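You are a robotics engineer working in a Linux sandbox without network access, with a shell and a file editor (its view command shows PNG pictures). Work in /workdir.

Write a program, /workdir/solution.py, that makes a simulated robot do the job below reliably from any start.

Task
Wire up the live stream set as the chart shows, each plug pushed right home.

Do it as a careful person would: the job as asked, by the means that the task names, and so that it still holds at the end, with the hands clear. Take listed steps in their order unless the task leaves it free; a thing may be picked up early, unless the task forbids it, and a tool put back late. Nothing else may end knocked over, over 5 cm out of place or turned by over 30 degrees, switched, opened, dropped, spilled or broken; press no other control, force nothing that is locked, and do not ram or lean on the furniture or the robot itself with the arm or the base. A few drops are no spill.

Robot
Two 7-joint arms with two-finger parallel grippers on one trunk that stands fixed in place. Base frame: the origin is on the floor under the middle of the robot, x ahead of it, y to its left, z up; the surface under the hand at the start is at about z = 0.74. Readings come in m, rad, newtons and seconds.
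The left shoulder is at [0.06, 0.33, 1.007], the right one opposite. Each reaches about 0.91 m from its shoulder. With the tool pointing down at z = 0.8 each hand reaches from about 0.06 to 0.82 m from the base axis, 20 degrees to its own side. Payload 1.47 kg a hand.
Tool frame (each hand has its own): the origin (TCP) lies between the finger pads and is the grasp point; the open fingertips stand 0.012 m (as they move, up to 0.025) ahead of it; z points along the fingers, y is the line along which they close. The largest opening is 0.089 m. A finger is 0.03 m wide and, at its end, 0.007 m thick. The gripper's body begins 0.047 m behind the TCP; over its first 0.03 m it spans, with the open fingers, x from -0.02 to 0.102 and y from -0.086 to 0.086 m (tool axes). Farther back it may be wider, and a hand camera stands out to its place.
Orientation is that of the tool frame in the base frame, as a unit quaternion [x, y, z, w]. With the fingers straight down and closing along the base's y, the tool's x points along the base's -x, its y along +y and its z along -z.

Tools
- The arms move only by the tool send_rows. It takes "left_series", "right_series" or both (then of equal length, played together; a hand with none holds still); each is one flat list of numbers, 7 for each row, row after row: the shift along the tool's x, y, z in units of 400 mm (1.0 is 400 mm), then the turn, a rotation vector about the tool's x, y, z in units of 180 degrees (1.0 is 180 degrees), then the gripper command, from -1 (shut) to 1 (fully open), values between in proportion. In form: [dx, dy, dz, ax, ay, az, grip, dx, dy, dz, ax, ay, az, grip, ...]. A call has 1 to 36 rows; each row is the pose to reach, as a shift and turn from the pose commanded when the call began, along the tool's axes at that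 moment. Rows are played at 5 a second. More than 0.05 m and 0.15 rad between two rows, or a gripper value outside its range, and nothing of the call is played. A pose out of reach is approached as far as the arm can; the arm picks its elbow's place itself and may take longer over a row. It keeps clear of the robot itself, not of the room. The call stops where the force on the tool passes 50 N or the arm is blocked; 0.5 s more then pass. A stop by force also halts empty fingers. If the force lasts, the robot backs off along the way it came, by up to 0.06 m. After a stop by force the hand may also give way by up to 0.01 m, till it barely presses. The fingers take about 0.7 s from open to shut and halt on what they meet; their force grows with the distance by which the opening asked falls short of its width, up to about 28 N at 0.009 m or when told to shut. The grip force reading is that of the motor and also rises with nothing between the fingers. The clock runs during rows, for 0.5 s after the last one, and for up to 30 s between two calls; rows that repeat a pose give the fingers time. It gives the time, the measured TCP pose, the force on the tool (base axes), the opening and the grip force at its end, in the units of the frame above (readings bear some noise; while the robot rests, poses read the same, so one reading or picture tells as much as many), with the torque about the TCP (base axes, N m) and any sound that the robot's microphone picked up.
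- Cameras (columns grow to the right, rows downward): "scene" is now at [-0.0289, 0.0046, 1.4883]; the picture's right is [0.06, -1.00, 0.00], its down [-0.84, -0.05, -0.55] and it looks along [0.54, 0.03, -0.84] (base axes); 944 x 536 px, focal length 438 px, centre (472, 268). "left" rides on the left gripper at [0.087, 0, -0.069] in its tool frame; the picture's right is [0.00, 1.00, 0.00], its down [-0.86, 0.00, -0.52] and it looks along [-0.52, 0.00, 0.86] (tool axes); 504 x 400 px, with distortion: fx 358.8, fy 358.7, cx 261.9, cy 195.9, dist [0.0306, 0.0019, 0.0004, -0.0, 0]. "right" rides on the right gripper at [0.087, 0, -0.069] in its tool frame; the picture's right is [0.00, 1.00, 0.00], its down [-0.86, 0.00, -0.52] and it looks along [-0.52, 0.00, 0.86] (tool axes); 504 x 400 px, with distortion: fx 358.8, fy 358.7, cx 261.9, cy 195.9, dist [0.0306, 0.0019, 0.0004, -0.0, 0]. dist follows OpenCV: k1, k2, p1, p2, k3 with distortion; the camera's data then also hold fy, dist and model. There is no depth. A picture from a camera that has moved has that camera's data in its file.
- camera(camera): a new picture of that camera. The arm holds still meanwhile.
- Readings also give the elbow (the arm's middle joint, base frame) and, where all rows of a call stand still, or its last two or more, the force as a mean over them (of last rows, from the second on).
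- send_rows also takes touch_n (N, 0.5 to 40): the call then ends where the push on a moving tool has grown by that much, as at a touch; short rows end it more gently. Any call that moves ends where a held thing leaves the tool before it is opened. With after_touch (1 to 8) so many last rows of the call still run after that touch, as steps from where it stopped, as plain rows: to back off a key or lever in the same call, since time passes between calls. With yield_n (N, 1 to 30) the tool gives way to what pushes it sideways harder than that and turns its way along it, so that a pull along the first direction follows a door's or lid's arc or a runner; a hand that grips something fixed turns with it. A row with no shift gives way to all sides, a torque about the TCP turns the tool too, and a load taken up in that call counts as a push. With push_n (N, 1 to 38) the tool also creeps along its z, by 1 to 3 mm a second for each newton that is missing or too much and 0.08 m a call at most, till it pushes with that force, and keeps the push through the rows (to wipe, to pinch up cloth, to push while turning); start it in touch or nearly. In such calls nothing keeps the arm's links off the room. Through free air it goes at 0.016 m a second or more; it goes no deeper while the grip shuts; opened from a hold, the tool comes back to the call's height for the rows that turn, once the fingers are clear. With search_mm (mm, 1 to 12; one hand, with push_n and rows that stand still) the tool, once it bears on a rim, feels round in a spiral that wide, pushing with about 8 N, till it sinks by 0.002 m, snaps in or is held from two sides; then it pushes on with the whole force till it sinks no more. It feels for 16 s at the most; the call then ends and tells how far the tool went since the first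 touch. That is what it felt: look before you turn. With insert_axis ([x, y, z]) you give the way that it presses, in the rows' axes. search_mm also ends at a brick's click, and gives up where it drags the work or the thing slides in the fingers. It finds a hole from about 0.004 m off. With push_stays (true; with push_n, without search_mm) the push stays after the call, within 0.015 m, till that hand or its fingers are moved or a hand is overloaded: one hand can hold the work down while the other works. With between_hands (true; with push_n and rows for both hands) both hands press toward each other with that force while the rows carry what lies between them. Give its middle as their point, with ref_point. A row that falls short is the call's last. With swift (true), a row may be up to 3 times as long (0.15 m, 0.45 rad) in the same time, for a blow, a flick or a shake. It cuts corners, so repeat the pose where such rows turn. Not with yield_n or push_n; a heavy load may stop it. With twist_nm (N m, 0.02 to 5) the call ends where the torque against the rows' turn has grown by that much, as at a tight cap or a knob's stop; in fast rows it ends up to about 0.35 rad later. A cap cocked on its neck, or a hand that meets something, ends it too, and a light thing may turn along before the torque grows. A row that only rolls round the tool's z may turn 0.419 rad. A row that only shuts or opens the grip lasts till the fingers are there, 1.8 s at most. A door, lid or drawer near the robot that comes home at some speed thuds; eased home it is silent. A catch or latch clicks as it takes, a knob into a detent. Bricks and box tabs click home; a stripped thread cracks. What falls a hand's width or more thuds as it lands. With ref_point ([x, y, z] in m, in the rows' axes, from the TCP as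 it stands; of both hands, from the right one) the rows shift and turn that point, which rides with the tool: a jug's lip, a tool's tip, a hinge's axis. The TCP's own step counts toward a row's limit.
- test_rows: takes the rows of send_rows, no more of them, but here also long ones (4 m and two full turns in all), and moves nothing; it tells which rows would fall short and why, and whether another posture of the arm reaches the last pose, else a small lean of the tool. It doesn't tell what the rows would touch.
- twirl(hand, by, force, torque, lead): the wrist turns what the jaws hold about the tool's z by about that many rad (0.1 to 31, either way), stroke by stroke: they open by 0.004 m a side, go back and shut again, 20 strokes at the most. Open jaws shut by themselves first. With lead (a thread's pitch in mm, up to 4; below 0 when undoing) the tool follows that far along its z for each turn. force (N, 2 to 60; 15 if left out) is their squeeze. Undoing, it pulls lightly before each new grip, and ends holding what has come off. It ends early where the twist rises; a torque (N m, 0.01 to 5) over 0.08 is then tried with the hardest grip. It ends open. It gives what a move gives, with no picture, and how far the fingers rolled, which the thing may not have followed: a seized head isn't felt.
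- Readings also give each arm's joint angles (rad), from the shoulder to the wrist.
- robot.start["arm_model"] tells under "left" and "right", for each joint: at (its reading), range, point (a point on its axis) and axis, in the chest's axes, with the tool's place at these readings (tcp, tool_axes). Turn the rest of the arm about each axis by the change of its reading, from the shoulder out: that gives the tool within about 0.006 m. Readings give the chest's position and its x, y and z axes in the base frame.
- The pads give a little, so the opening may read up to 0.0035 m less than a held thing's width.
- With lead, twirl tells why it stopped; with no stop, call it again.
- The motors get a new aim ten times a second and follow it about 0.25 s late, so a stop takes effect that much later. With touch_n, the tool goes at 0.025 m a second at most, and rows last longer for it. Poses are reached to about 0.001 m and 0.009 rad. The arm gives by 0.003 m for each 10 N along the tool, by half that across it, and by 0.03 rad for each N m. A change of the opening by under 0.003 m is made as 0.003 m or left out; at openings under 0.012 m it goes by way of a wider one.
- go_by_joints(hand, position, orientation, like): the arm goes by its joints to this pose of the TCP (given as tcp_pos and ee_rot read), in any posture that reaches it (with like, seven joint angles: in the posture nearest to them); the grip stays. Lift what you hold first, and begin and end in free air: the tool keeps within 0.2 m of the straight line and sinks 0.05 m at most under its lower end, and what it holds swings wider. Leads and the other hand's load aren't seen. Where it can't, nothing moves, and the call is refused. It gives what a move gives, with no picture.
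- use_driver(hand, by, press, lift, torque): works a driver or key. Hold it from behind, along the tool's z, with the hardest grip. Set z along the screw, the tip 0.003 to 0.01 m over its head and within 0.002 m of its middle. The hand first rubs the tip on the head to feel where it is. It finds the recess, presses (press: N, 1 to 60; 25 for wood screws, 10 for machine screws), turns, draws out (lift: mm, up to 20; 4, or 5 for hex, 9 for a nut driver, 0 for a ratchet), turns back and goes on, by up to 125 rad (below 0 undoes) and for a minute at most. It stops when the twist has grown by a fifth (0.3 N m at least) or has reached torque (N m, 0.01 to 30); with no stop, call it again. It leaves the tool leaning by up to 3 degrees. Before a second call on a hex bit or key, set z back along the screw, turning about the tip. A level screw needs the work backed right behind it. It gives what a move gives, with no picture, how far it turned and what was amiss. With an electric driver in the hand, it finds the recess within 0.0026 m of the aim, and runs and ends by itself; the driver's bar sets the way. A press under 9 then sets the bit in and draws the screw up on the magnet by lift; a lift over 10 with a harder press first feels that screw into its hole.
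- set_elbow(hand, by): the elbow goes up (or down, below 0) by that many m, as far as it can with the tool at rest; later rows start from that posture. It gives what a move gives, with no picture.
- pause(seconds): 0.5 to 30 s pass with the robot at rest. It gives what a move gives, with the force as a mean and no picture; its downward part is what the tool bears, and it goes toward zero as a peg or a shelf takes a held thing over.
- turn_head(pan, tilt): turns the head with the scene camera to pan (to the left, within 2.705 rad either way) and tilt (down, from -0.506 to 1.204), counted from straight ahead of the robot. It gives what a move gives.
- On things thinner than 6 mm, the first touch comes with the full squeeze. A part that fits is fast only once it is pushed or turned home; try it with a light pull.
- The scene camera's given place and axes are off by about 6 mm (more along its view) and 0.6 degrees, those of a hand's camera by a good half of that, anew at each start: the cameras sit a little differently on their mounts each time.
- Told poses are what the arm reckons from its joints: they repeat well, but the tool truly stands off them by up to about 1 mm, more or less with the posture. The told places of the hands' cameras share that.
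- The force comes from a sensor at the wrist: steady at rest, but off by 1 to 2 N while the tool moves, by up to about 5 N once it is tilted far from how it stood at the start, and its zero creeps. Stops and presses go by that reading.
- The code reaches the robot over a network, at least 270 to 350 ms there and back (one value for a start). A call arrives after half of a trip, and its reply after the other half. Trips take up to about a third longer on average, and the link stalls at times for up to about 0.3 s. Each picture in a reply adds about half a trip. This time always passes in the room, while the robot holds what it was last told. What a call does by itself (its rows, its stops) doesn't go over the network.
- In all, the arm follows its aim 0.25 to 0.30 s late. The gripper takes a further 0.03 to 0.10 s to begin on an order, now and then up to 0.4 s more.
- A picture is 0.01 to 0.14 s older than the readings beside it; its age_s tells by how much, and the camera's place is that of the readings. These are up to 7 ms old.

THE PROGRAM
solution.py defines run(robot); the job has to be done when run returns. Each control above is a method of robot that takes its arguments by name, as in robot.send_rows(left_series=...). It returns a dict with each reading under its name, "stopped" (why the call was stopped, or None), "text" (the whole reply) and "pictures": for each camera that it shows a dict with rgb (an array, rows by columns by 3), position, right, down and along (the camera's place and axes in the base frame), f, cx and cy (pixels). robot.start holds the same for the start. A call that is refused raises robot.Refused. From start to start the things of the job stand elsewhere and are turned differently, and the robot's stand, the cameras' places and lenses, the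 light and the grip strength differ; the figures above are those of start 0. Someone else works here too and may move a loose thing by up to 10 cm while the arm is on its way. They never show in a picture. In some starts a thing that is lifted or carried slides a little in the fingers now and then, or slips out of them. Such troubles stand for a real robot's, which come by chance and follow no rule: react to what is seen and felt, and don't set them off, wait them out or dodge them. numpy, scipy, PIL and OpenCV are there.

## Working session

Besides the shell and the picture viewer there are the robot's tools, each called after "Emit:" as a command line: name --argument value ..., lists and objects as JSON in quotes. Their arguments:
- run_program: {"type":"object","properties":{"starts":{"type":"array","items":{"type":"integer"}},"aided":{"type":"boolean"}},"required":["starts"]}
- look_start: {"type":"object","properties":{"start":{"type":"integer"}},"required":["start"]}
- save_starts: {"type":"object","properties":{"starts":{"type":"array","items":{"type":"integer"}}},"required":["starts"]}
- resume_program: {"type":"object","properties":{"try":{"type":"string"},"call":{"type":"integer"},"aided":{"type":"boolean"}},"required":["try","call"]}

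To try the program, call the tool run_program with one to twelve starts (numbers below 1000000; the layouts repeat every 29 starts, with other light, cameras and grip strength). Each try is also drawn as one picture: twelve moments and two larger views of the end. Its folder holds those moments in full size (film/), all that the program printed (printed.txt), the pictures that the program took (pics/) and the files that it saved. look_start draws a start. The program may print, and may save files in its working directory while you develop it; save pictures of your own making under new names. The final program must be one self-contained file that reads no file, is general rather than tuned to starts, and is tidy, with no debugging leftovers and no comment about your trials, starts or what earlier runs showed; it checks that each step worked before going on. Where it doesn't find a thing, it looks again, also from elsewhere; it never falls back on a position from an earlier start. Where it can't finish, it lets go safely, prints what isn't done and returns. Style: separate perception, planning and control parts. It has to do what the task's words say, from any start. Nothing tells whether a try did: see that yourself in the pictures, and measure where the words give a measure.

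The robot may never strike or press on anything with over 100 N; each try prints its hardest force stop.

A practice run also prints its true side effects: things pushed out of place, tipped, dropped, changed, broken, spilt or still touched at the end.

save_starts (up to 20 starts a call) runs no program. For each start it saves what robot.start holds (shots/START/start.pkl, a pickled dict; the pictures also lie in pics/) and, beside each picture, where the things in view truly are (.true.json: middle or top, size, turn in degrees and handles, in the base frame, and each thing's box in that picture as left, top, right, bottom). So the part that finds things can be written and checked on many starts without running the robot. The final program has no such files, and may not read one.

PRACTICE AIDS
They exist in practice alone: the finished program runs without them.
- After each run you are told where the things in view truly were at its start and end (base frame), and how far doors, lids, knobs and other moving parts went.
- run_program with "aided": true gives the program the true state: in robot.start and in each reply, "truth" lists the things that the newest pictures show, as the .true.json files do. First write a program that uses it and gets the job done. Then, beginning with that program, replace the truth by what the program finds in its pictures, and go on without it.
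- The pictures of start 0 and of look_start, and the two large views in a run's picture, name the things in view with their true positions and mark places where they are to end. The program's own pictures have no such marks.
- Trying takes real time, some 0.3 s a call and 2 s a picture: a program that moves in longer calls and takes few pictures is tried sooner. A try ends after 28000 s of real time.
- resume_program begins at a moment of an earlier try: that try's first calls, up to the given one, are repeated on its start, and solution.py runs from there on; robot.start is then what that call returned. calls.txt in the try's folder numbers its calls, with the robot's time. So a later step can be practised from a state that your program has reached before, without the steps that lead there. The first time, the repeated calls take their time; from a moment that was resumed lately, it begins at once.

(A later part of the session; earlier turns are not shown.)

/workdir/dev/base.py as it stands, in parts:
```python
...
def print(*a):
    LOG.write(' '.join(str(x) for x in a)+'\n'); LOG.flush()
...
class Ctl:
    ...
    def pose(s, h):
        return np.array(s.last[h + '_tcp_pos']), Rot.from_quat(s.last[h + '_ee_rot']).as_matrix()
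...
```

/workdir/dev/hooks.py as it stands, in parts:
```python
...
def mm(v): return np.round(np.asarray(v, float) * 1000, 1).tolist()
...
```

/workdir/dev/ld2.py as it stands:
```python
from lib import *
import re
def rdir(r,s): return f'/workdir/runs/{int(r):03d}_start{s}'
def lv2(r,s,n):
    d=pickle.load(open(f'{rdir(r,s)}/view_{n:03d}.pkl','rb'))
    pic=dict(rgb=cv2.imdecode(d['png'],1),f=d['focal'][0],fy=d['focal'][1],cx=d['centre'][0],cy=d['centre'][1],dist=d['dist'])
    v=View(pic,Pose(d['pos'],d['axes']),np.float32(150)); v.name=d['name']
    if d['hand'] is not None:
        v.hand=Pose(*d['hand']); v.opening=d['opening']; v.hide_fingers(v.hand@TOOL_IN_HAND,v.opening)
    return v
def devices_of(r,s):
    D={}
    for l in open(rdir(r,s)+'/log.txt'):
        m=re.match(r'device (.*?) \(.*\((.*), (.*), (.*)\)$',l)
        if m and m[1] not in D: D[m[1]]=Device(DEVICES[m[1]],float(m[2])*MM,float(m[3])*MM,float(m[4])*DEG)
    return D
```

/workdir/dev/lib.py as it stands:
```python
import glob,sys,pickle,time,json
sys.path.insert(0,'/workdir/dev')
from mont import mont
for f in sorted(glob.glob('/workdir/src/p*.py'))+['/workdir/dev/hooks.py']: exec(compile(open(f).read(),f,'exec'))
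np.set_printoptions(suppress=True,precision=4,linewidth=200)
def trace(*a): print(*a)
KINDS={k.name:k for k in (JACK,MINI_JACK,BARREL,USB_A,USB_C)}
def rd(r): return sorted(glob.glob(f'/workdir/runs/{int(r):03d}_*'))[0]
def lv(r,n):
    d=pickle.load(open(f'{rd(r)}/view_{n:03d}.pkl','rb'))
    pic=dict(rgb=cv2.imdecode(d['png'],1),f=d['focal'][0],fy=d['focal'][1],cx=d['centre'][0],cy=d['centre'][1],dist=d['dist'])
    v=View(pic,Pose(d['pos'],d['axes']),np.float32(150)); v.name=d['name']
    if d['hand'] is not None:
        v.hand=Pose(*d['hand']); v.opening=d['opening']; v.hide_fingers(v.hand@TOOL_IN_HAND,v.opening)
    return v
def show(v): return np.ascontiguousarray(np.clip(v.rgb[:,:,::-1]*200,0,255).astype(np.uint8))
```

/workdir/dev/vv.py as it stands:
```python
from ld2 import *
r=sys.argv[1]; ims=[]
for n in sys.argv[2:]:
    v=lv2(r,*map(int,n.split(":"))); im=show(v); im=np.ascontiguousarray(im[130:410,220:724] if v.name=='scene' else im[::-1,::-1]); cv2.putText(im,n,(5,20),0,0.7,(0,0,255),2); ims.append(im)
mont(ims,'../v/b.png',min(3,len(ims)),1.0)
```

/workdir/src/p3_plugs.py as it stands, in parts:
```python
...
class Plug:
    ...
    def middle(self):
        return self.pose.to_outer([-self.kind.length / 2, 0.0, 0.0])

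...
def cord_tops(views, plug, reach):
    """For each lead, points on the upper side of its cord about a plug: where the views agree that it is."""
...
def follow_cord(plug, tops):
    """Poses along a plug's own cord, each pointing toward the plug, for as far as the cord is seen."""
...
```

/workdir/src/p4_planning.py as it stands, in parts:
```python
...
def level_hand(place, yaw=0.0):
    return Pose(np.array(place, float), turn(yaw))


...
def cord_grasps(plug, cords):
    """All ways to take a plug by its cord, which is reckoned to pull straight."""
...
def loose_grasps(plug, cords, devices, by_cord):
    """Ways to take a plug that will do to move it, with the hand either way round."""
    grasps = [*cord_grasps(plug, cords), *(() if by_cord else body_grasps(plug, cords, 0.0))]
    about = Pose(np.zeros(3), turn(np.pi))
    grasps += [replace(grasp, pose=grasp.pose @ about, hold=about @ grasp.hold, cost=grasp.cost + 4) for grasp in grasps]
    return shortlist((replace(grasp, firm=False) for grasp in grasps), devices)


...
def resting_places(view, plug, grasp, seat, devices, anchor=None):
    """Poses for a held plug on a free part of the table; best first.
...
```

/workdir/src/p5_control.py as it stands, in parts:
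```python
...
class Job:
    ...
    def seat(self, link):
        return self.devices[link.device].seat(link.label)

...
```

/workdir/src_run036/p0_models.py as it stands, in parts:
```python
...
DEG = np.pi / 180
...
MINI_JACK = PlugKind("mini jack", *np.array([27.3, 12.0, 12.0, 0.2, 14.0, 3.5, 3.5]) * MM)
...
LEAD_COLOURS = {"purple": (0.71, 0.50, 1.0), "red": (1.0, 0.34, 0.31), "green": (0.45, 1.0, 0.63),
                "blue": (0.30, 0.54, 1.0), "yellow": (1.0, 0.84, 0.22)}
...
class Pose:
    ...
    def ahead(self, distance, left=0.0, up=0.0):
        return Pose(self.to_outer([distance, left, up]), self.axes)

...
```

Emit:
run_program --starts '[139,63,150,143,168,155]'

```text
start 139: the program ran to its end; ended at 874 s after 401 calls; force stops 0; side effects: none; picture: runs/037_start139/film.png
truly, at the start (base frame, m): purple lead middle [0.375, 0.411, 0.743]; purple plug middle [0.511, 0.441, 0.747], turned -101.0 degrees; purple plug middle [0.49, 0.335, 0.747], turned -101.0 degrees; red lead middle [0.403, 0.184, 0.744]; red plug middle [0.481, 0.29, 0.745], turned -58.0 degrees; red plug middle [0.527, 0.19, 0.745], turned -60.0 degrees; green lead middle [0.436, 0.202, 0.744]; green plug middle [0.565, 0.235, 0.746], turned -102.0 degrees; green plug middle [0.542, 0.127, 0.746], turned -98.0 degrees; blue lead middle [0.339, 0.065, 0.741]; blue plug middle [0.457, 0.092, 0.745], turned -100.0 degrees; blue plug middle [0.45, 0.002, 0.745], turned -102.0 degrees; yellow lead middle [0.444, -0.163, 0.743]; yellow plug middle [0.573, -0.162, 0.746], turned -115.0 degrees; yellow plug middle [0.528, -0.26, 0.746], turned -115.0 degrees; ring light middle [0.705, -0.245, 0.929], turned -90.0 degrees
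truly, at the end (base frame, m): purple lead middle [0.515, 0.39, 0.757]; purple plug middle [0.639, 0.461, 0.774], turned -75.0 degrees; purple plug middle [0.64, 0.343, 0.774], turned -91.0 degrees; red lead middle [0.531, 0.173, 0.755]; red plug middle [0.631, 0.255, 0.773], turned -90.0 degrees; red plug middle [0.654, 0.114, 0.774], turned -79.0 degrees; green lead middle [0.533, 0.08, 0.758]; green plug middle [0.634, 0.211, 0.774], turned -91.0 degrees; green plug middle [0.633, -0.05, 0.774], turned -89.0 degrees; blue lead middle [0.535, -0.012, 0.754]; blue plug middle [0.662, 0.069, 0.773], turned -79.0 degrees; blue plug middle [0.629, -0.097, 0.773], turned -93.0 degrees; yellow lead middle [0.551, -0.106, 0.759]; yellow plug middle [0.673, 0.024, 0.774], turned -78.0 degrees; yellow plug middle [0.625, -0.245, 0.774], turned -90.0 degrees; microphone middle [0.7, 0.477, 0.863], turned -75.0 degrees

start 63: the program ran to its end; ended at 1319 s after 603 calls; force stops 0; side effects: none; picture: runs/037_start63/film.png
truly, at the start (base frame, m): purple lead middle [0.505, 0.294, 0.743]; purple plug middle [0.627, 0.357, 0.747], turned -85.0 degrees; purple plug middle [0.638, 0.249, 0.747], turned -86.0 degrees; red lead middle [0.488, 0.242, 0.743]; red plug middle [0.607, 0.291, 0.745], turned -92.0 degrees; red plug middle [0.6, 0.183, 0.745], turned -93.0 degrees; green lead middle [0.491, 0.055, 0.743]; green plug middle [0.621, 0.037, 0.746], turned -122.0 degrees; green plug middle [0.563, -0.054, 0.746], turned -122.0 degrees; blue lead middle [0.496, -0.205, 0.743]; blue plug middle [0.609, -0.145, 0.745], turned -87.0 degrees; blue plug middle [0.615, -0.253, 0.745], turned -87.0 degrees; yellow lead middle [0.384, -0.161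, 0.74]; yellow plug middle [0.516, -0.136, 0.746], turned -102.0 degrees; yellow plug middle [0.478, -0.244, 0.747], turned -103.0 degrees; mixer middle [0.768, 0.19, 0.779], turned -80.0 degrees
truly, at the end (base frame, m): purple lead middle [0.584, 0.283, 0.756]; purple plug middle [0.716, 0.356, 0.774], turned -78.0 degrees; purple plug middle [0.698, 0.238, 0.774], turned -75.0 degrees; red lead middle [0.592, 0.086, 0.756]; red plug middle [0.712, 0.153, 0.773], turned -80.0 degrees; red plug middle [0.701, 0.021, 0.773], turned -98.0 degrees; green lead middle [0.61, -0.016, 0.755]; green plug middle [0.727, 0.11, 0.774], turned -75.0 degrees; green plug middle [0.697, -0.152, 0.774], turned -99.0 degrees; blue lead middle [0.579, -0.118, 0.757]; blue plug middle [0.693, -0.026, 0.774], turned -95.0 degrees; blue plug middle [0.686, -0.199, 0.773], turned -99.0 degrees; yellow lead middle [0.588, -0.203, 0.754]; yellow plug middle [0.688, -0.071, 0.774], turned -98.0 degrees; yellow plug middle [0.675, -0.345, 0.774], turned -91.0 degrees

start 150: the program ran to its end; ended at 1302 s after 584 calls; force stops 0; side effects: none; picture: runs/037_start150/film.png
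truly, at the start (base frame, m): purple lead middle [0.505, 0.294, 0.743]; purple plug middle [0.627, 0.357, 0.747], turned -85.0 degrees; purple plug middle [0.638, 0.249, 0.747], turned -86.0 degrees; red lead middle [0.488, 0.242, 0.743]; red plug middle [0.607, 0.291, 0.745], turned -92.0 degrees; red plug middle [0.6, 0.183, 0.745], turned -93.0 degrees; green lead middle [0.491, 0.055, 0.743]; green plug middle [0.621, 0.037, 0.746], turned -122.0 degrees; green plug middle [0.563, -0.054, 0.746], turned -122.0 degrees; blue lead middle [0.496, -0.205, 0.743]; blue plug middle [0.609, -0.145, 0.745], turned -87.0 degrees; blue plug middle [0.615, -0.253, 0.745], turned -87.0 degrees; yellow lead middle [0.384, -0.161, 0.74]; yellow plug middle [0.516, -0.136, 0.746], turned -102.0 degrees; yellow plug middle [0.478, -0.244, 0.747], turned -103.0 degrees; mixer middle [0.768, 0.19, 0.779], turned -80.0 degrees
truly, at the end (base frame, m): purple lead middle [0.583, 0.286, 0.756]; purple plug middle [0.716, 0.355, 0.774], turned -78.0 degrees; purple plug middle [0.698, 0.246, 0.774], turned -80.0 degrees; red lead middle [0.595, 0.097, 0.756]; red plug middle [0.706, 0.158, 0.773], turned -81.0 degrees; red plug middle [0.713, 0.034, 0.774], turned -105.0 degrees; green lead middle [0.601, -0.021, 0.758]; green plug middle [0.717, 0.115, 0.774], turned -79.0 degrees; green plug middle [0.681, -0.165, 0.774], turned -91.0 degrees; blue lead middle [0.583, -0.096, 0.753]; blue plug middle [0.7, -0.011, 0.774], turned -104.0 degrees; blue plug middle [0.676, -0.211, 0.773], turned -96.0 degrees; yellow lead middle [0.606, -0.204, 0.766]; yellow plug middle [0.675, -0.345, 0.774], turned 91.0 degrees; yellow plug middle [0.689, -0.056, 0.774], turned -104.0 degrees

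start 143: the program ran to its end; ended at 948 s after 433 calls; force stops 0; side effects: none; picture: runs/037_start143/film.png
truly, at the start (base frame, m): purple lead middle [0.427, 0.428, 0.743]; purple plug middle [0.565, 0.417, 0.747], turned -118.0 degrees; purple plug middle [0.515, 0.321, 0.747], turned -118.0 degrees; red lead middle [0.412, 0.213, 0.743]; red plug middle [0.529, 0.262, 0.745], turned -92.0 degrees; red plug middle [0.525, 0.147, 0.745], turned -93.0 degrees; green lead middle [0.467, 0.118, 0.744]; green plug middle [0.56, 0.206, 0.746], turned -77.0 degrees; green plug middle [0.6, 0.104, 0.746], turned -70.0 degrees; blue lead middle [0.346, -0.037, 0.742]; blue plug middle [0.474, -0.039, 0.745], turned -116.0 degrees; blue plug middle [0.426, -0.136, 0.745], turned -116.0 degrees; yellow lead middle [0.391, -0.31, 0.743]; yellow plug middle [0.479, -0.216, 0.746], turned -68.0 degrees; yellow plug middle [0.52, -0.316, 0.746], turned -68.0 degrees; ring light middle [0.705, -0.295, 0.929], turned -90.0 degrees
truly, at the end (base frame, m): purple lead middle [0.521, 0.36, 0.756]; purple plug middle [0.659, 0.415, 0.774], turned -75.0 degrees; purple plug middle [0.633, 0.308, 0.774], turned -96.0 degrees; red lead middle [0.511, 0.161, 0.755]; red plug middle [0.616, 0.221, 0.773], turned -96.0 degrees; red plug middle [0.633, 0.092, 0.774], turned -95.0 degrees; green lead middle [0.517, 0.052, 0.759]; green plug middle [0.615, 0.177, 0.774], turned -95.0 degrees; green plug middle [0.61, -0.093, 0.774], turned -88.0 degrees; blue lead middle [0.51, -0.043, 0.754]; blue plug middle [0.631, 0.044, 0.774], turned -91.0 degrees; blue plug middle [0.607, -0.14, 0.773], turned -89.0 degrees; yellow lead middle [0.537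, -0.146, 0.761]; yellow plug middle [0.631, -0.002, 0.774], turned -90.0 degrees; yellow plug middle [0.625, -0.295, 0.774], turned -91.0 degrees

start 168: the program ran to its end; ended at 1130 s after 569 calls; force stops 0; side effects: none; picture: runs/037_start168/film.png
truly, at the start (base frame, m): purple lead middle [0.375, 0.411, 0.743]; purple plug middle [0.511, 0.441, 0.747], turned -101.0 degrees; purple plug middle [0.49, 0.335, 0.747], turned -101.0 degrees; red lead middle [0.403, 0.184, 0.744]; red plug middle [0.481, 0.29, 0.745], turned -58.0 degrees; red plug middle [0.527, 0.19, 0.745], turned -60.0 degrees; green lead middle [0.436, 0.202, 0.744]; green plug middle [0.565, 0.235, 0.746], turned -102.0 degrees; green plug middle [0.542, 0.127, 0.746], turned -98.0 degrees; blue lead middle [0.339, 0.065, 0.741]; blue plug middle [0.457, 0.092, 0.745], turned -100.0 degrees; blue plug middle [0.45, 0.002, 0.745], turned -102.0 degrees; yellow lead middle [0.444, -0.163, 0.743]; yellow plug middle [0.573, -0.162, 0.746], turned -115.0 degrees; yellow plug middle [0.528, -0.26, 0.746], turned -115.0 degrees; mixer middle [0.704, 0.277, 0.779], turned -91.0 degrees
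truly, at the end (base frame, m): purple lead middle [0.514, 0.391, 0.756]; purple plug middle [0.638, 0.462, 0.774], turned -76.0 degrees; purple plug middle [0.641, 0.344, 0.774], turned -91.0 degrees; red lead middle [0.529, 0.175, 0.756]; red plug middle [0.63, 0.257, 0.774], turned -92.0 degrees; red plug middle [0.651, 0.115, 0.774], turned -81.0 degrees; green lead middle [0.493, 0.173, 0.75]; green plug middle [0.634, 0.212, 0.774], turned -91.0 degrees; green plug middle [0.586, 0.109, 0.746], turned -86.0 degrees; blue lead middle [0.533, -0.012, 0.755]; blue plug middle [0.659, 0.069, 0.773], turned -80.0 degrees; blue plug middle [0.628, -0.097, 0.774], turned -91.0 degrees; yellow lead middle [0.549, -0.106, 0.76]; yellow plug middle [0.668, 0.024, 0.774], turned -79.0 degrees; yellow plug middle [0.625, -0.245, 0.774], turned -89.0 degrees; microphone middle [0.699, 0.477, 0.863], turned -76.0 degrees
Not done: green lead to phone dock AUDIO

start 155: the program ran to its end; ended at 1153 s after 545 calls; force stops 0; side effects: none; picture: runs/037_start155/film.png
truly, at the start (base frame, m): purple lead middle [0.459, 0.158, 0.743]; purple plug middle [0.581, 0.224, 0.747], turned -85.0 degrees; purple plug middle [0.59, 0.116, 0.747], turned -85.0 degrees; red lead middle [0.399, 0.11, 0.744]; red plug middle [0.517, 0.16, 0.745], turned -92.0 degrees; red plug middle [0.513, 0.052, 0.745], turned -92.0 degrees; green lead middle [0.496, -0.108, 0.745]; green plug middle [0.557, 0.001, 0.746], turned -56.0 degrees; green plug middle [0.618, -0.088, 0.746], turned -56.0 degrees; blue lead middle [0.339, -0.07, 0.741]; blue plug middle [0.465, -0.046, 0.745], turned -104.0 degrees; blue plug middle [0.439, -0.15, 0.745], turned -104.0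 degrees; yellow lead middle [0.367, -0.279, 0.743]; yellow plug middle [0.475, -0.209, 0.746], turned -82.0 degrees; yellow plug middle [0.491, -0.315, 0.746], turned -81.0 degrees; ring light middle [0.704, -0.401, 0.929], turned -87.0 degrees
truly, at the end (base frame, m): purple lead middle [0.54, 0.259, 0.756]; purple plug middle [0.668, 0.319, 0.774], turned -80.0 degrees; purple plug middle [0.661, 0.199, 0.774], turned -94.0 degrees; red lead middle [0.543, 0.038, 0.756]; red plug middle [0.647, 0.111, 0.773], turned -91.0 degrees; red plug middle [0.666, -0.023, 0.774], turned -85.0 degrees; green lead middle [0.583, -0.062, 0.761]; green plug middle [0.648, 0.068, 0.774], turned -94.0 degrees; green plug middle [0.652, -0.211, 0.774], turned -88.0 degrees; blue lead middle [0.565, -0.184, 0.771]; blue plug middle [0.67, -0.069, 0.774], turned 95.0 degrees; blue plug middle [0.65, -0.259, 0.773], turned -88.0 degrees; yellow lead middle [0.56, -0.254, 0.756]; yellow plug middle [0.675, -0.115, 0.774], turned -84.0 degrees; yellow plug middle [0.624, -0.404, 0.774], turned -88.0 degrees; ring light middle [0.704, -0.401, 0.929], turned -87.0 degrees
```

```bash
cd /workdir && python3 dev/sum.py 37 | cut -c1-170; grep -n SNAG runs/037*/log.txt
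```

```text
== 037_start139 
    634 SETBACK ['green lead to phone dock AUDIO'] the plug had to be laid out first
    670 SETBACK ['green lead to phone dock AUDIO'] the plug had to be laid out first
    snaps 10 gaps [-0.1, -0.0, 0.5, 0.4, -0.2, -0.2, 0.1, 0.0, 0.8, -0.0] minfit 0.67
    moved {'mic': (2, 0.9), 'mix': (4, 0.3), 'cha': (5, 1.4), 'pho': (1, 0.3), 'rin': (0, 0.1)}
== 037_start143 
    645 SETBACK ['green lead to phone dock AUDIO'] the plug had to be laid out first
    688 SETBACK ['green lead to phone dock AUDIO'] the plug had to be laid out first
    724 SETBACK ['green lead to phone dock AUDIO'] the plug had to be laid out first
    snaps 10 gaps [-0.3, 0.3, 0.4, 0.3, 0.3, -0.1, 0.2, -0.2, 0.2, -0.0] minfit 0.67
    moved {'mic': (2, 1.1), 'mix': (3, -0.8), 'cha': (3, -0.7), 'pho': (1, 0.0), 'rin': (0, -0.1)}
== 037_start150 
    482 SETBACK ['yellow lead to charger LAMP'] the plug had to be laid out first
    578 SETBACK ['green lead to mixer LIVE'] the plug had to be laid out first
    620 SETBACK ['yellow lead to ring light POWER'] the fingers came down on something
    663 SETBACK ['yellow lead to ring light POWER'] the fingers came down on something
    706 SETBACK ['green lead to mixer LIVE'] the plug had to be laid out first
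    821   hold green lead to mixer LIVE right roll -0.45 spot [10.0, -82.5] z [-0.38 -0.66  0.64] cam [-0.92  0.34 -0.
    902 SETBACK ['yellow lead to ring light POWER'] the plug had to be laid out first
    snaps 10 gaps [1.0, -0.3, 0.3, 0.5, -0.2, -0.1, 0.2, -0.1, 1.3, -0.1] minfit 0.66
    moved {'mix': (9, 0.2), 'mic': (1, 0.4), 'cha': (2, 0.7), 'pho': (3, -0.3), 'rin': (0, 0.0)}
== 037_start155 
    464 SETBACK ['blue lead to phone dock POWER'] the plug had to be laid out first
    619 SETBACK ['blue lead to charger PHONE'] the plug had to be laid out first
    664 SETBACK ['blue lead to charger PHONE'] the plug had to be laid out first
    719 SETBACK ['blue lead to charger PHONE'] the fingers didn't shut on the plug alone
    777 SETBACK ['blue lead to charger PHONE'] the fingers didn't shut on the plug alone
    879 SETBACK ['blue lead to charger PHONE'] the plug had to be laid out first
    snaps 10 gaps [-0.3, 0.2, 0.9, 1.0, -0.1, -0.2, 0.0, -0.1, 0.2, -0.1] minfit 0.67
    moved {'mic': (2, 0.7), 'mix': (11, 2.6), 'cha': (2, -0.8), 'pho': (2, -0.2), 'rin': (1, -0.2)}
== 037_start168 Not done: green lead to phone dock AUDIO
    622 SETBACK ['green lead to phone dock AUDIO'] no hand can take the plug
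    653 SETBACK ['green lead to phone dock AUDIO'] no hand can take the plug
    684 SETBACK ['green lead to phone dock AUDIO'] no hand can take the plug
    715 SETBACK ['green lead to phone dock AUDIO'] no hand can take the plug
    746 SETBACK ['green lead to phone dock AUDIO'] no hand can take the plug
    777 SETBACK ['green lead to phone dock AUDIO'] no hand can take the plug
    808 SETBACK ['green lead to phone dock AUDIO'] no hand can take the plug
    839 SETBACK ['green lead to phone dock AUDIO'] no hand can take the plug
    870 SETBACK ['green lead to phone dock AUDIO'] no hand can take the plug
    901 SETBACK ['green lead to phone dock AUDIO'] no hand can take the plug
    932 SETBACK ['green lead to phone dock AUDIO'] no hand can take the plug
    963 SETBACK ['green lead to phone dock AUDIO'] no hand can take the plug
    994 SETBACK ['green lead to phone dock AUDIO'] no hand can take the plug
    1025 SETBACK ['green lead to phone dock AUDIO'] no hand can take the plug
    snaps 9 gaps [-0.3, 0.3, 0.8, 0.8, 0.2, 0.0, 0.2, 0.6, -0.0] minfit 0.67
    moved {'mic': (1, 0.0), 'mix': (4, 0.0), 'cha': (2, 0.3), 'pho': (0, 0.1), 'rin': (1, 0.2)}
== 037_start63 
    478 SETBACK ['green lead to mixer LIVE'] the plug had to be laid out first
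    566   hold green lead to mixer LIVE right roll -0.45 spot [10.0, -82.5] z [-0.38 -0.66  0.64] cam [-0.92  0.34 -0.
    629 SETBACK ['yellow lead to charger LAMP'] the plug had to be laid out first
    775 SETBACK ['green lead to phone dock AUDIO'] the plug had to be laid out first
    814 SETBACK ['green lead to phone dock AUDIO'] the plug had to be laid out first
    900   hold green lead to phone dock AUDIO left roll 0.45 spot [10.0, 45.0] z [-0.26  0.72  0.64] cam [-0.96 -0.11 
    snaps 10 gaps [1.0, 0.0, -0.2, 0.0, 0.9, -0.0, 0.6, 0.1, 0.4, 0.2] minfit 0.66
    moved {'mix': (14, 4.7), 'pho': (20, -8.4), 'mic': (1, 0.6), 'cha': (15, 7.7), 'rin': (0, 0.2)}
runs/037_start150/log.txt:701:  SNAG in drawing out
runs/037_start63/log.txt:473:  SNAG in drawing out
runs/037_start63/log.txt:769:  SNAG in drawing out
runs/037_start63/log.txt:772:  SNAG in carrying
runs/037_start63/log.txt:808:  SNAG in drawing out
runs/037_start63/log.txt:811:  SNAG in carrying
```

```bash
cd /workdir && sed -n 596,624p runs/037_start168/log.txt | cut -c1-200; cd dev; python3 vv.py 37 $(sed -n 585,624p ../runs/037_start168/log.txt | grep -E "^ *view" | awk '{print "168:"$2}' | tr '\n' ' ')
```

```text
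  changed mixer 0.0
  changed charger 0.0
  changed phone dock 0.0
  changed ring light 0.0
  loose green []
      . l 655.8 [400.8, 400.0, 970.3] [0.0, 0.0, 0.0] err [0.8, 0.0, 0.3] 0.0 F [0.1, 0.4, -0.2] w 88.8 J [0.5, -0.5, -0.6, 2.4, -0.3, 1.2, -3.1] 
      view 95 left
  loose green [(0.5, 'mini jack', [456.0, 222.0], 179.5), (0.49, 'mini jack', [436.0, 212.0], -159.4)]
      . l 659.6 [399.5, 139.0, 971.0] [0.1, 0.0, 0.0] err [-0.5, -1.0, 1.0] 0.1 F [0.1, 0.6, -0.2] w 88.8 J [0.8, -0.3, -0.2, 2.3, -0.1, 1.1, -2.6] 
      view 96 left
  loose green [(0.62, 'mini jack', [584.0, 110.0], 2.0), (0.48, 'mini jack', [416.0, 158.0], -89.9)]
  rank green lead to phone dock AUDIO buried 0.00 hemmed 1.00 fence 0.0
NEXT green lead to phone dock AUDIO
      . l 662.9 [545.4, 110.5, 860.3] [0.0, 0.1, 0.0] err [-0.6, 0.5, -0.7] 0.1 F [0.3, 0.6, 0.1] w 88.8 J [0.7, 0.3, -0.3, 1.9, 0.1, 0.9, -2.8] 
      view 97 left
      . l 665.5 [617.9, 154.9, 851.5] [0.0, 0.0, 0.0] err [0.9, -0.1, 0.5] 0.0 F [0.3, 0.4, 0.0] w 88.8 J [0.6, 0.5, -0.3, 1.7, 0.2, 1.0, -3.0] 
      view 98 left
      . l 668.1 [616.5, 64.7, 851.0] [0.1, 0.1, 0.0] err [-0.5, -0.3, 0.0] 0.2 F [0.1, 0.5, 0.0] w 88.8 J [0.6, 0.6, -0.3, 1.5, 0.2, 1.0, -2.8] 
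      view 99 left
  measure mini jack 0.28 [0.4, -0.0, -1.0] [0.0, -0.0, 0.1]
  examined ('mini jack', [583.6, 109.2, 746.0], 3.4, 'rough off', [0.4, 0.8, 0.0])
      . l 671.4 [439.6, 103.8, 860.7] [0.0, -0.1, -0.3] err [0.2, 0.9, -0.3] 0.4 F [0.2, 0.3, 0.0] w 88.8 J [0.8, 0.1, -0.3, 2.3, 0.0, 0.8, -2.6] 
      view 100 left
      . l 674.0 [509.8, 147.7, 851.0] [-0.2, 0.0, 0.5] err [0.4, -0.2, 0.0] 0.5 F [0.1, 0.3, -0.2] w 88.8 J [0.7, 0.2, -0.3, 2.1, 0.1, 0.8, -2.8] 
      view 101 left
      . l 676.6 [509.5, 57.8, 851.1] [0.0, 0.0, -0.1] err [0.1, -0.1, 0.1] 0.1 F [0.2, 0.6, -0.1] w 88.8 J [0.8, 0.3, -0.3, 2.0, 0.1, 0.8, -2.7] 
      view 102 left
SETBACK ['green lead to phone dock AUDIO'] no hand can take the plug
      . l 682.4 [299.1, 500.6, 978.8] [65.0, 0.1, -0.4] err [0.2, 1.1, -1.2] 0.4 F [0.4, -0.1, -0.3] w 88.8 J [0.1, -0.8, -0.6, 2.5, -0.4, 1.3, -2.2] 
```

View /workdir/v/b.png

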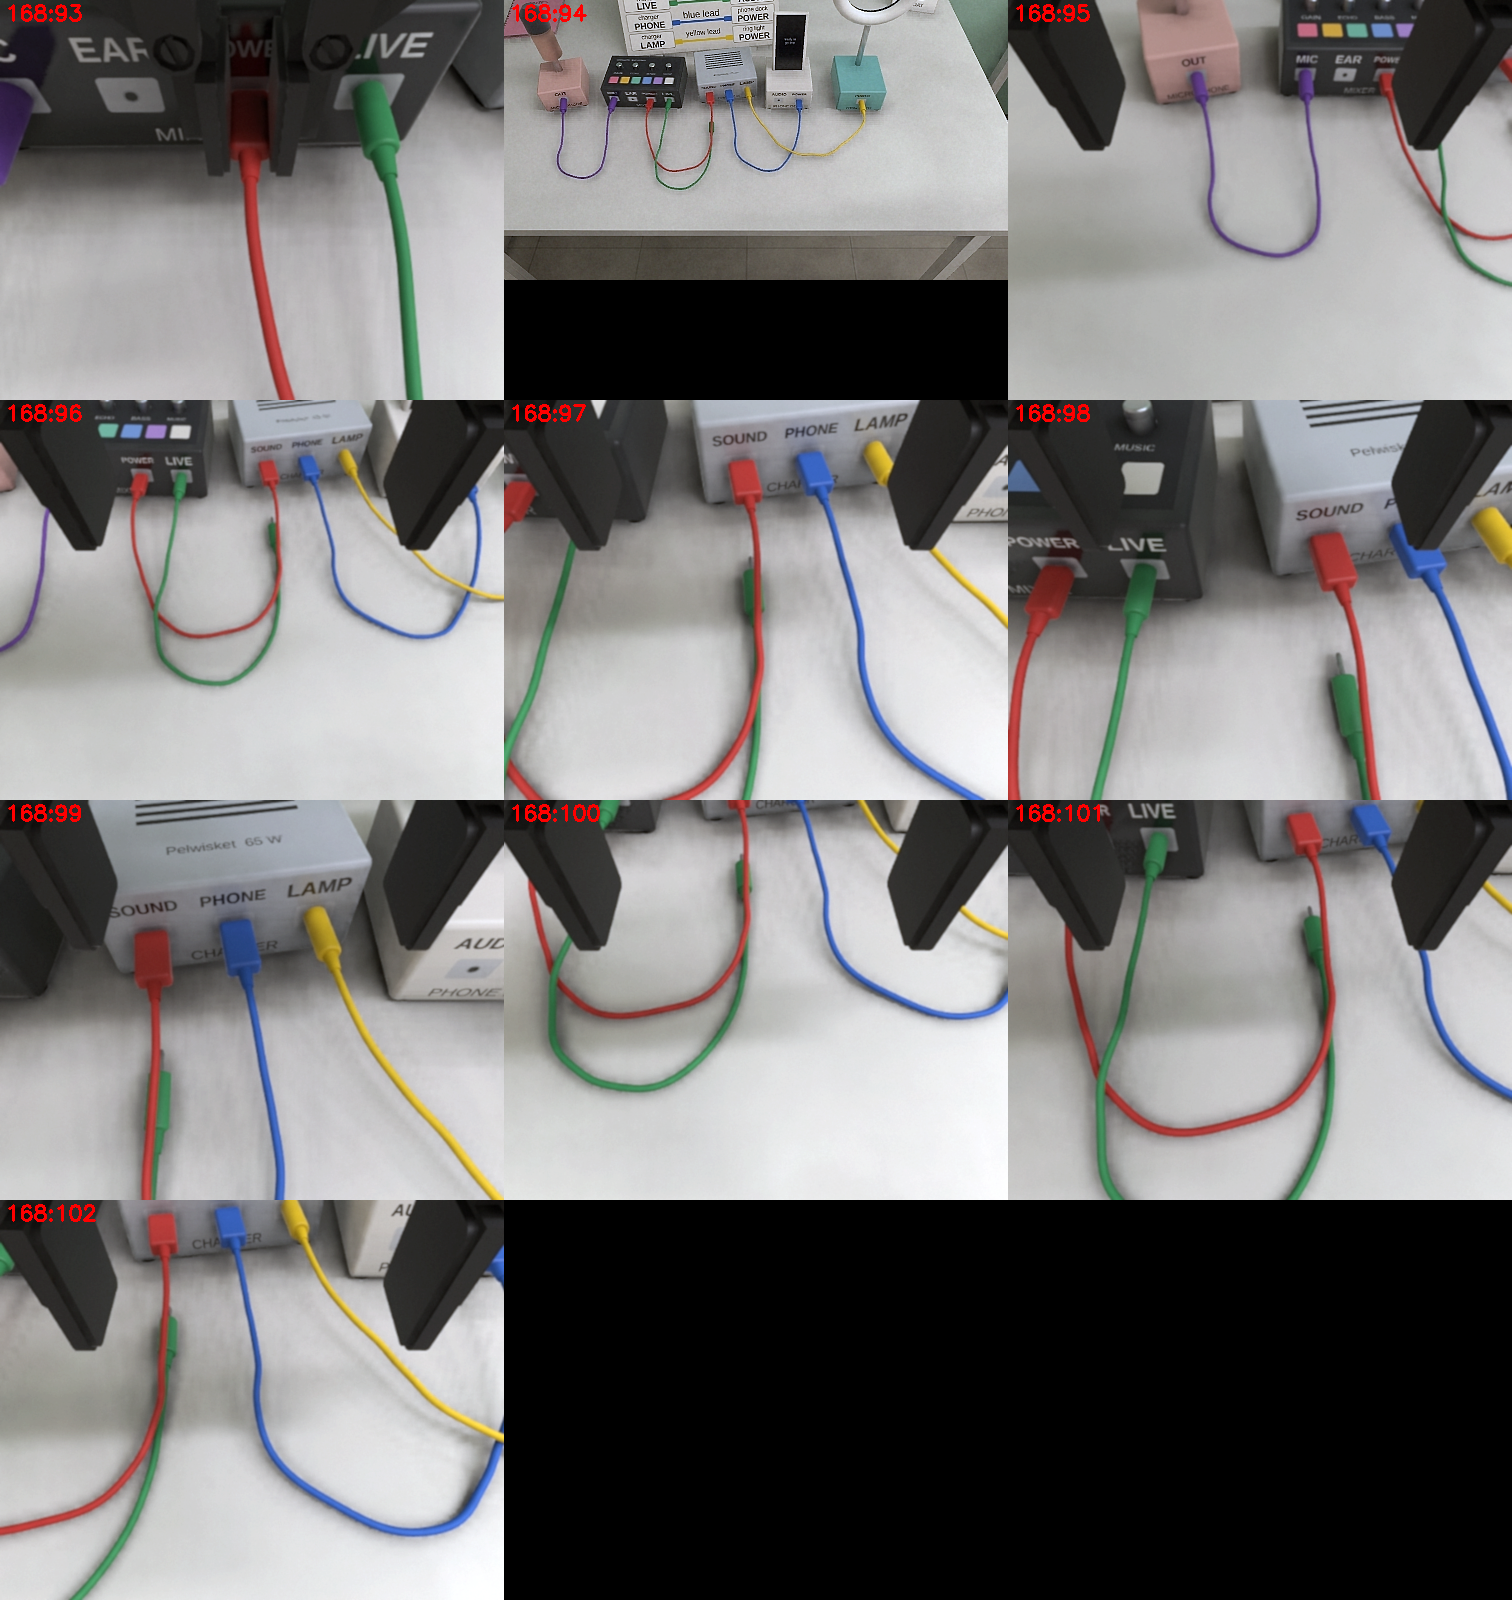

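```bash
cd /workdir/dev && cat > t54.py <<'EOF'
from ld2 import *
r,s=37,168
D=devices_of(r,s); V=[lv2(r,s,n) for n in range(97,103)]; sc=lv2(r,s,94)
plug=Plug('green',MINI_JACK,level_hand([0.5836,0.1092,0.746],3.4*DEG).ahead(0.0136))
cords=cord_tops(V,plug,0.2)
pcs=follow_cord(plug,cords['green']); print([mm(p.pos[:2]) for p in pcs])
for g in cord_grasps(plug,cords): print('cg',mm(g.pose.pos),g.cost,g.free,mm(g.hold.pos))
for g in loose_grasps(plug,cords,list(D.values()),False):
    P=resting_places(sc,plug,g,D['phone dock'].seat('AUDIO'),list(D.values()),Plug('green',MINI_JACK,D['mixer'].seat('LIVE')))
    print(mm(g.pose.pos),g.cost,g.free,mm(g.hold.pos),len(P))
im=np.full((800,800,3),255,np.uint8)
def px(p): return (int(400-(p[1]-plug.middle[1])*2000),int(400-(p[0]-plug.middle[0])*2000))
for lead,pts in cords.items():
    for p in pts: cv2.circle(im,px(p),1,tuple(255*c for c in LEAD_COLOURS[lead][::-1]),-1)
for p in pcs: cv2.circle(im,px(p.pos),3,(0,0,0),1)
cv2.imwrite('../v/b.png',im)
EOF
python3 t54.py
```

```text
[]
```

View /workdir/v/b.png

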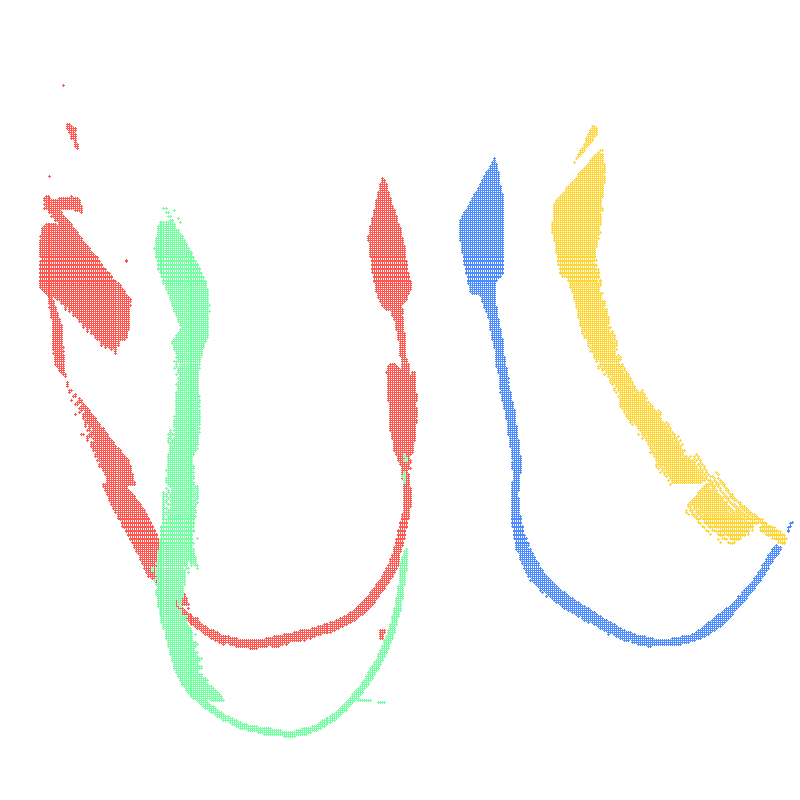

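```bash
cd /workdir && grep -nE "view [0-9]+ scene|SETBACK|NEXT|  grasp|examined|measure|width" runs/037_start155/log.txt | sed -n '40,200p' | cut -c1-200; cd dev;  python3 vv.py 37 $(grep -E "view [0-9]+ scene" ../runs/037_start155/log.txt | awk '{print "155:"$2}' | tail -11 | tr '\n' ' ') $(grep -E "view [0-9]+ scene" ../runs/037_start150/log.txt | awk '{print "150:"$2}' | tail -1)
```

```text
440:NEXT blue lead to phone dock POWER
447:  measure USB-C 0.62 [-0.2, 0.0, 0.8] [0.0, 0.4, 0.0]
448:  measure USB-A 0.52 [1.7, 0.3, -2.8] [3.0, 7.5, 1.5]
449:  examined ('USB-C', [439.9, -150.8, 744.8], -14.6, 'rough off', [2.1, -1.2, -0.0])
454:  grasp blue lead to phone dock POWER right LOOSE cost 6.0 open 24.0 angles [-14.6, 0.0, 0.0] hold [38.0, 0.0, -21.7] place [618.5, -281.2, 744.8]
459:  width 13.9 z 0.2
465:SETBACK ['blue lead to phone dock POWER'] the plug had to be laid out first
470:      view 71 scene
482:NEXT blue lead to phone dock POWER
489:  measure USB-C 0.64 [-0.3, -0.0, 0.8] [3.4, 2.5, 0.1]
490:  measure USB-A 0.51 [0.9, 0.3, -1.9] [7.0, 7.7, 0.0]
491:  examined ('USB-C', [605.1, -281.4, 744.8], 1.8, 'rough off', [2.9, -0.6, -0.0])
493:  grasp blue lead to phone dock POWER right firm cost 1.0 open 24.0 angles [1.8, 0.0, -0.0] hold [20.0, 0.0, -21.7] place None
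498:  width 13.9 z -0.0
526:      view 80 scene
537:NEXT green lead to phone dock AUDIO
544:  measure mini jack 0.67 [-0.1, -0.0, 0.3] [0.0, 1.9, -0.3]
545:  examined ('mini jack', [616.0, -89.3, 746.0], 34.6, 'rough off', [-0.0, -0.7, -0.0])
547:  grasp green lead to phone dock AUDIO right firm cost 1.0 open 22.0 angles [34.6, 0.0, 0.0] hold [20.0, 0.0, -20.5] place None
552:  width 11.9 z -0.3
576:      view 88 scene
586:NEXT blue lead to charger PHONE
593:  measure USB-A 0.67 [-0.2, -0.0, 0.4] [2.2, 0.3, -0.1]
594:  examined ('USB-A', [488.0, -71.7, 745.1], 51.2, 'rough off', [2.0, -0.3, -0.0])
609:  grasp blue lead to charger PHONE right LOOSE cost 19.2 open 17.0 angles [58.6, 0.0, 0.0] hold [130.9, 0.0, -19.9] place [619.2, -75.5, 745.1]
614:  width 3.6 z -0.3
620:SETBACK ['blue lead to charger PHONE'] the plug had to be laid out first
625:      view 95 scene
635:NEXT blue lead to charger PHONE
642:  measure USB-A 0.63 [-2.2, 1.5, 6.8] [0.4, 20.8, -8.5]
643:  examined ('USB-A', [514.1, -35.3, 751.9], 24.3, 'rough off', [3.9, -2.7, -6.8])
654:  grasp blue lead to charger PHONE left LOOSE cost 24.5 open 15.5 angles [75.3, 0.0, 0.0] hold [161.1, 0.0, -19.9] place [559.5, -81.6, 745.1]
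659:  width 3.6 z 0.4
665:SETBACK ['blue lead to charger PHONE'] the plug had to be laid out first
669:      view 102 scene
679:NEXT blue lead to charger PHONE
686:  measure USB-A 0.66 [-2.2, -0.7, 5.4] [-5.4, -6.9, 2.3]
687:  examined ('USB-A', [485.4, -94.3, 750.5], 144.3, 'rough off', [4.6, -1.7, -5.4])
714:  grasp blue lead to charger PHONE left firm cost 1.0 open 28.0 angles [144.3, -13.0, 0.0] hold [19.9, 0.0, -21.8] place None
719:  width 19.5 z 0.2
720:SETBACK ['blue lead to charger PHONE'] the fingers didn't shut on the plug alone
726:      view 106 scene
736:NEXT blue lead to charger PHONE
743:  measure USB-A 0.63 [-1.5, -1.1, 5.2] [-7.3, -7.8, 2.5]
744:  examined ('USB-A', [485.0, -95.0, 750.3], 144.1, 'rough off', [3.0, -1.0, -5.2])
772:  grasp blue lead to charger PHONE left firm cost 3.0 open 33.6 angles [154.1, -13.0, 0.0] hold [22.9, -0.0, -22.5] place None
777:  width 19.5 z 0.1
778:SETBACK ['blue lead to charger PHONE'] the fingers didn't shut on the plug alone
784:      view 110 scene
794:NEXT green lead to mixer LIVE
801:  measure mini jack 0.65 [-0.1, -0.0, 0.2] [0.0, 1.8, -0.5]
802:  examined ('mini jack', [570.7, 1.7, 746.0], 54.4, 'rough off', [-0.7, 0.3, -0.0])
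804:  grasp green lead to mixer LIVE left firm cost 6.9 open 41.2 angles [84.4, 0.0, -0.0] hold [20.0, 0.0, -23.8] place None
809:  width 11.6 z 0.3
848:      view 121 scene
856:NEXT blue lead to charger PHONE
863:  measure USB-A 0.5 [-0.7, 0.1, 2.1] [2.6, -5.5, 1.2]
864:  examined ('USB-A', [524.7, -97.0, 745.1], 129.8, 'rough off', [1.3, -1.0, -0.0])
869:  grasp blue lead to charger PHONE left LOOSE cost 9.2 open 24.7 angles [129.8, 0.0, 0.0] hold [-3.0, 0.0, -21.4] place [499.8, -87.8, 745.1]
874:  width 18.2 z -0.3
880:SETBACK ['blue lead to charger PHONE'] the plug had to be laid out first
884:      view 125 scene
892:NEXT blue lead to charger PHONE
899:  measure USB-A 0.68 [-0.2, 0.1, 0.7] [-1.6, 1.6, -0.6]
900:  examined ('USB-A', [479.8, -85.9, 745.1], 65.2, 'rough off', [2.2, -0.1, -0.0])
902:  grasp blue lead to charger PHONE right firm cost 1.0 open 28.0 angles [65.2, 0.0, 0.0] hold [20.0, 0.0, -21.4] place None
907:  width 18.2 z 0.2
931:      view 133 scene
```

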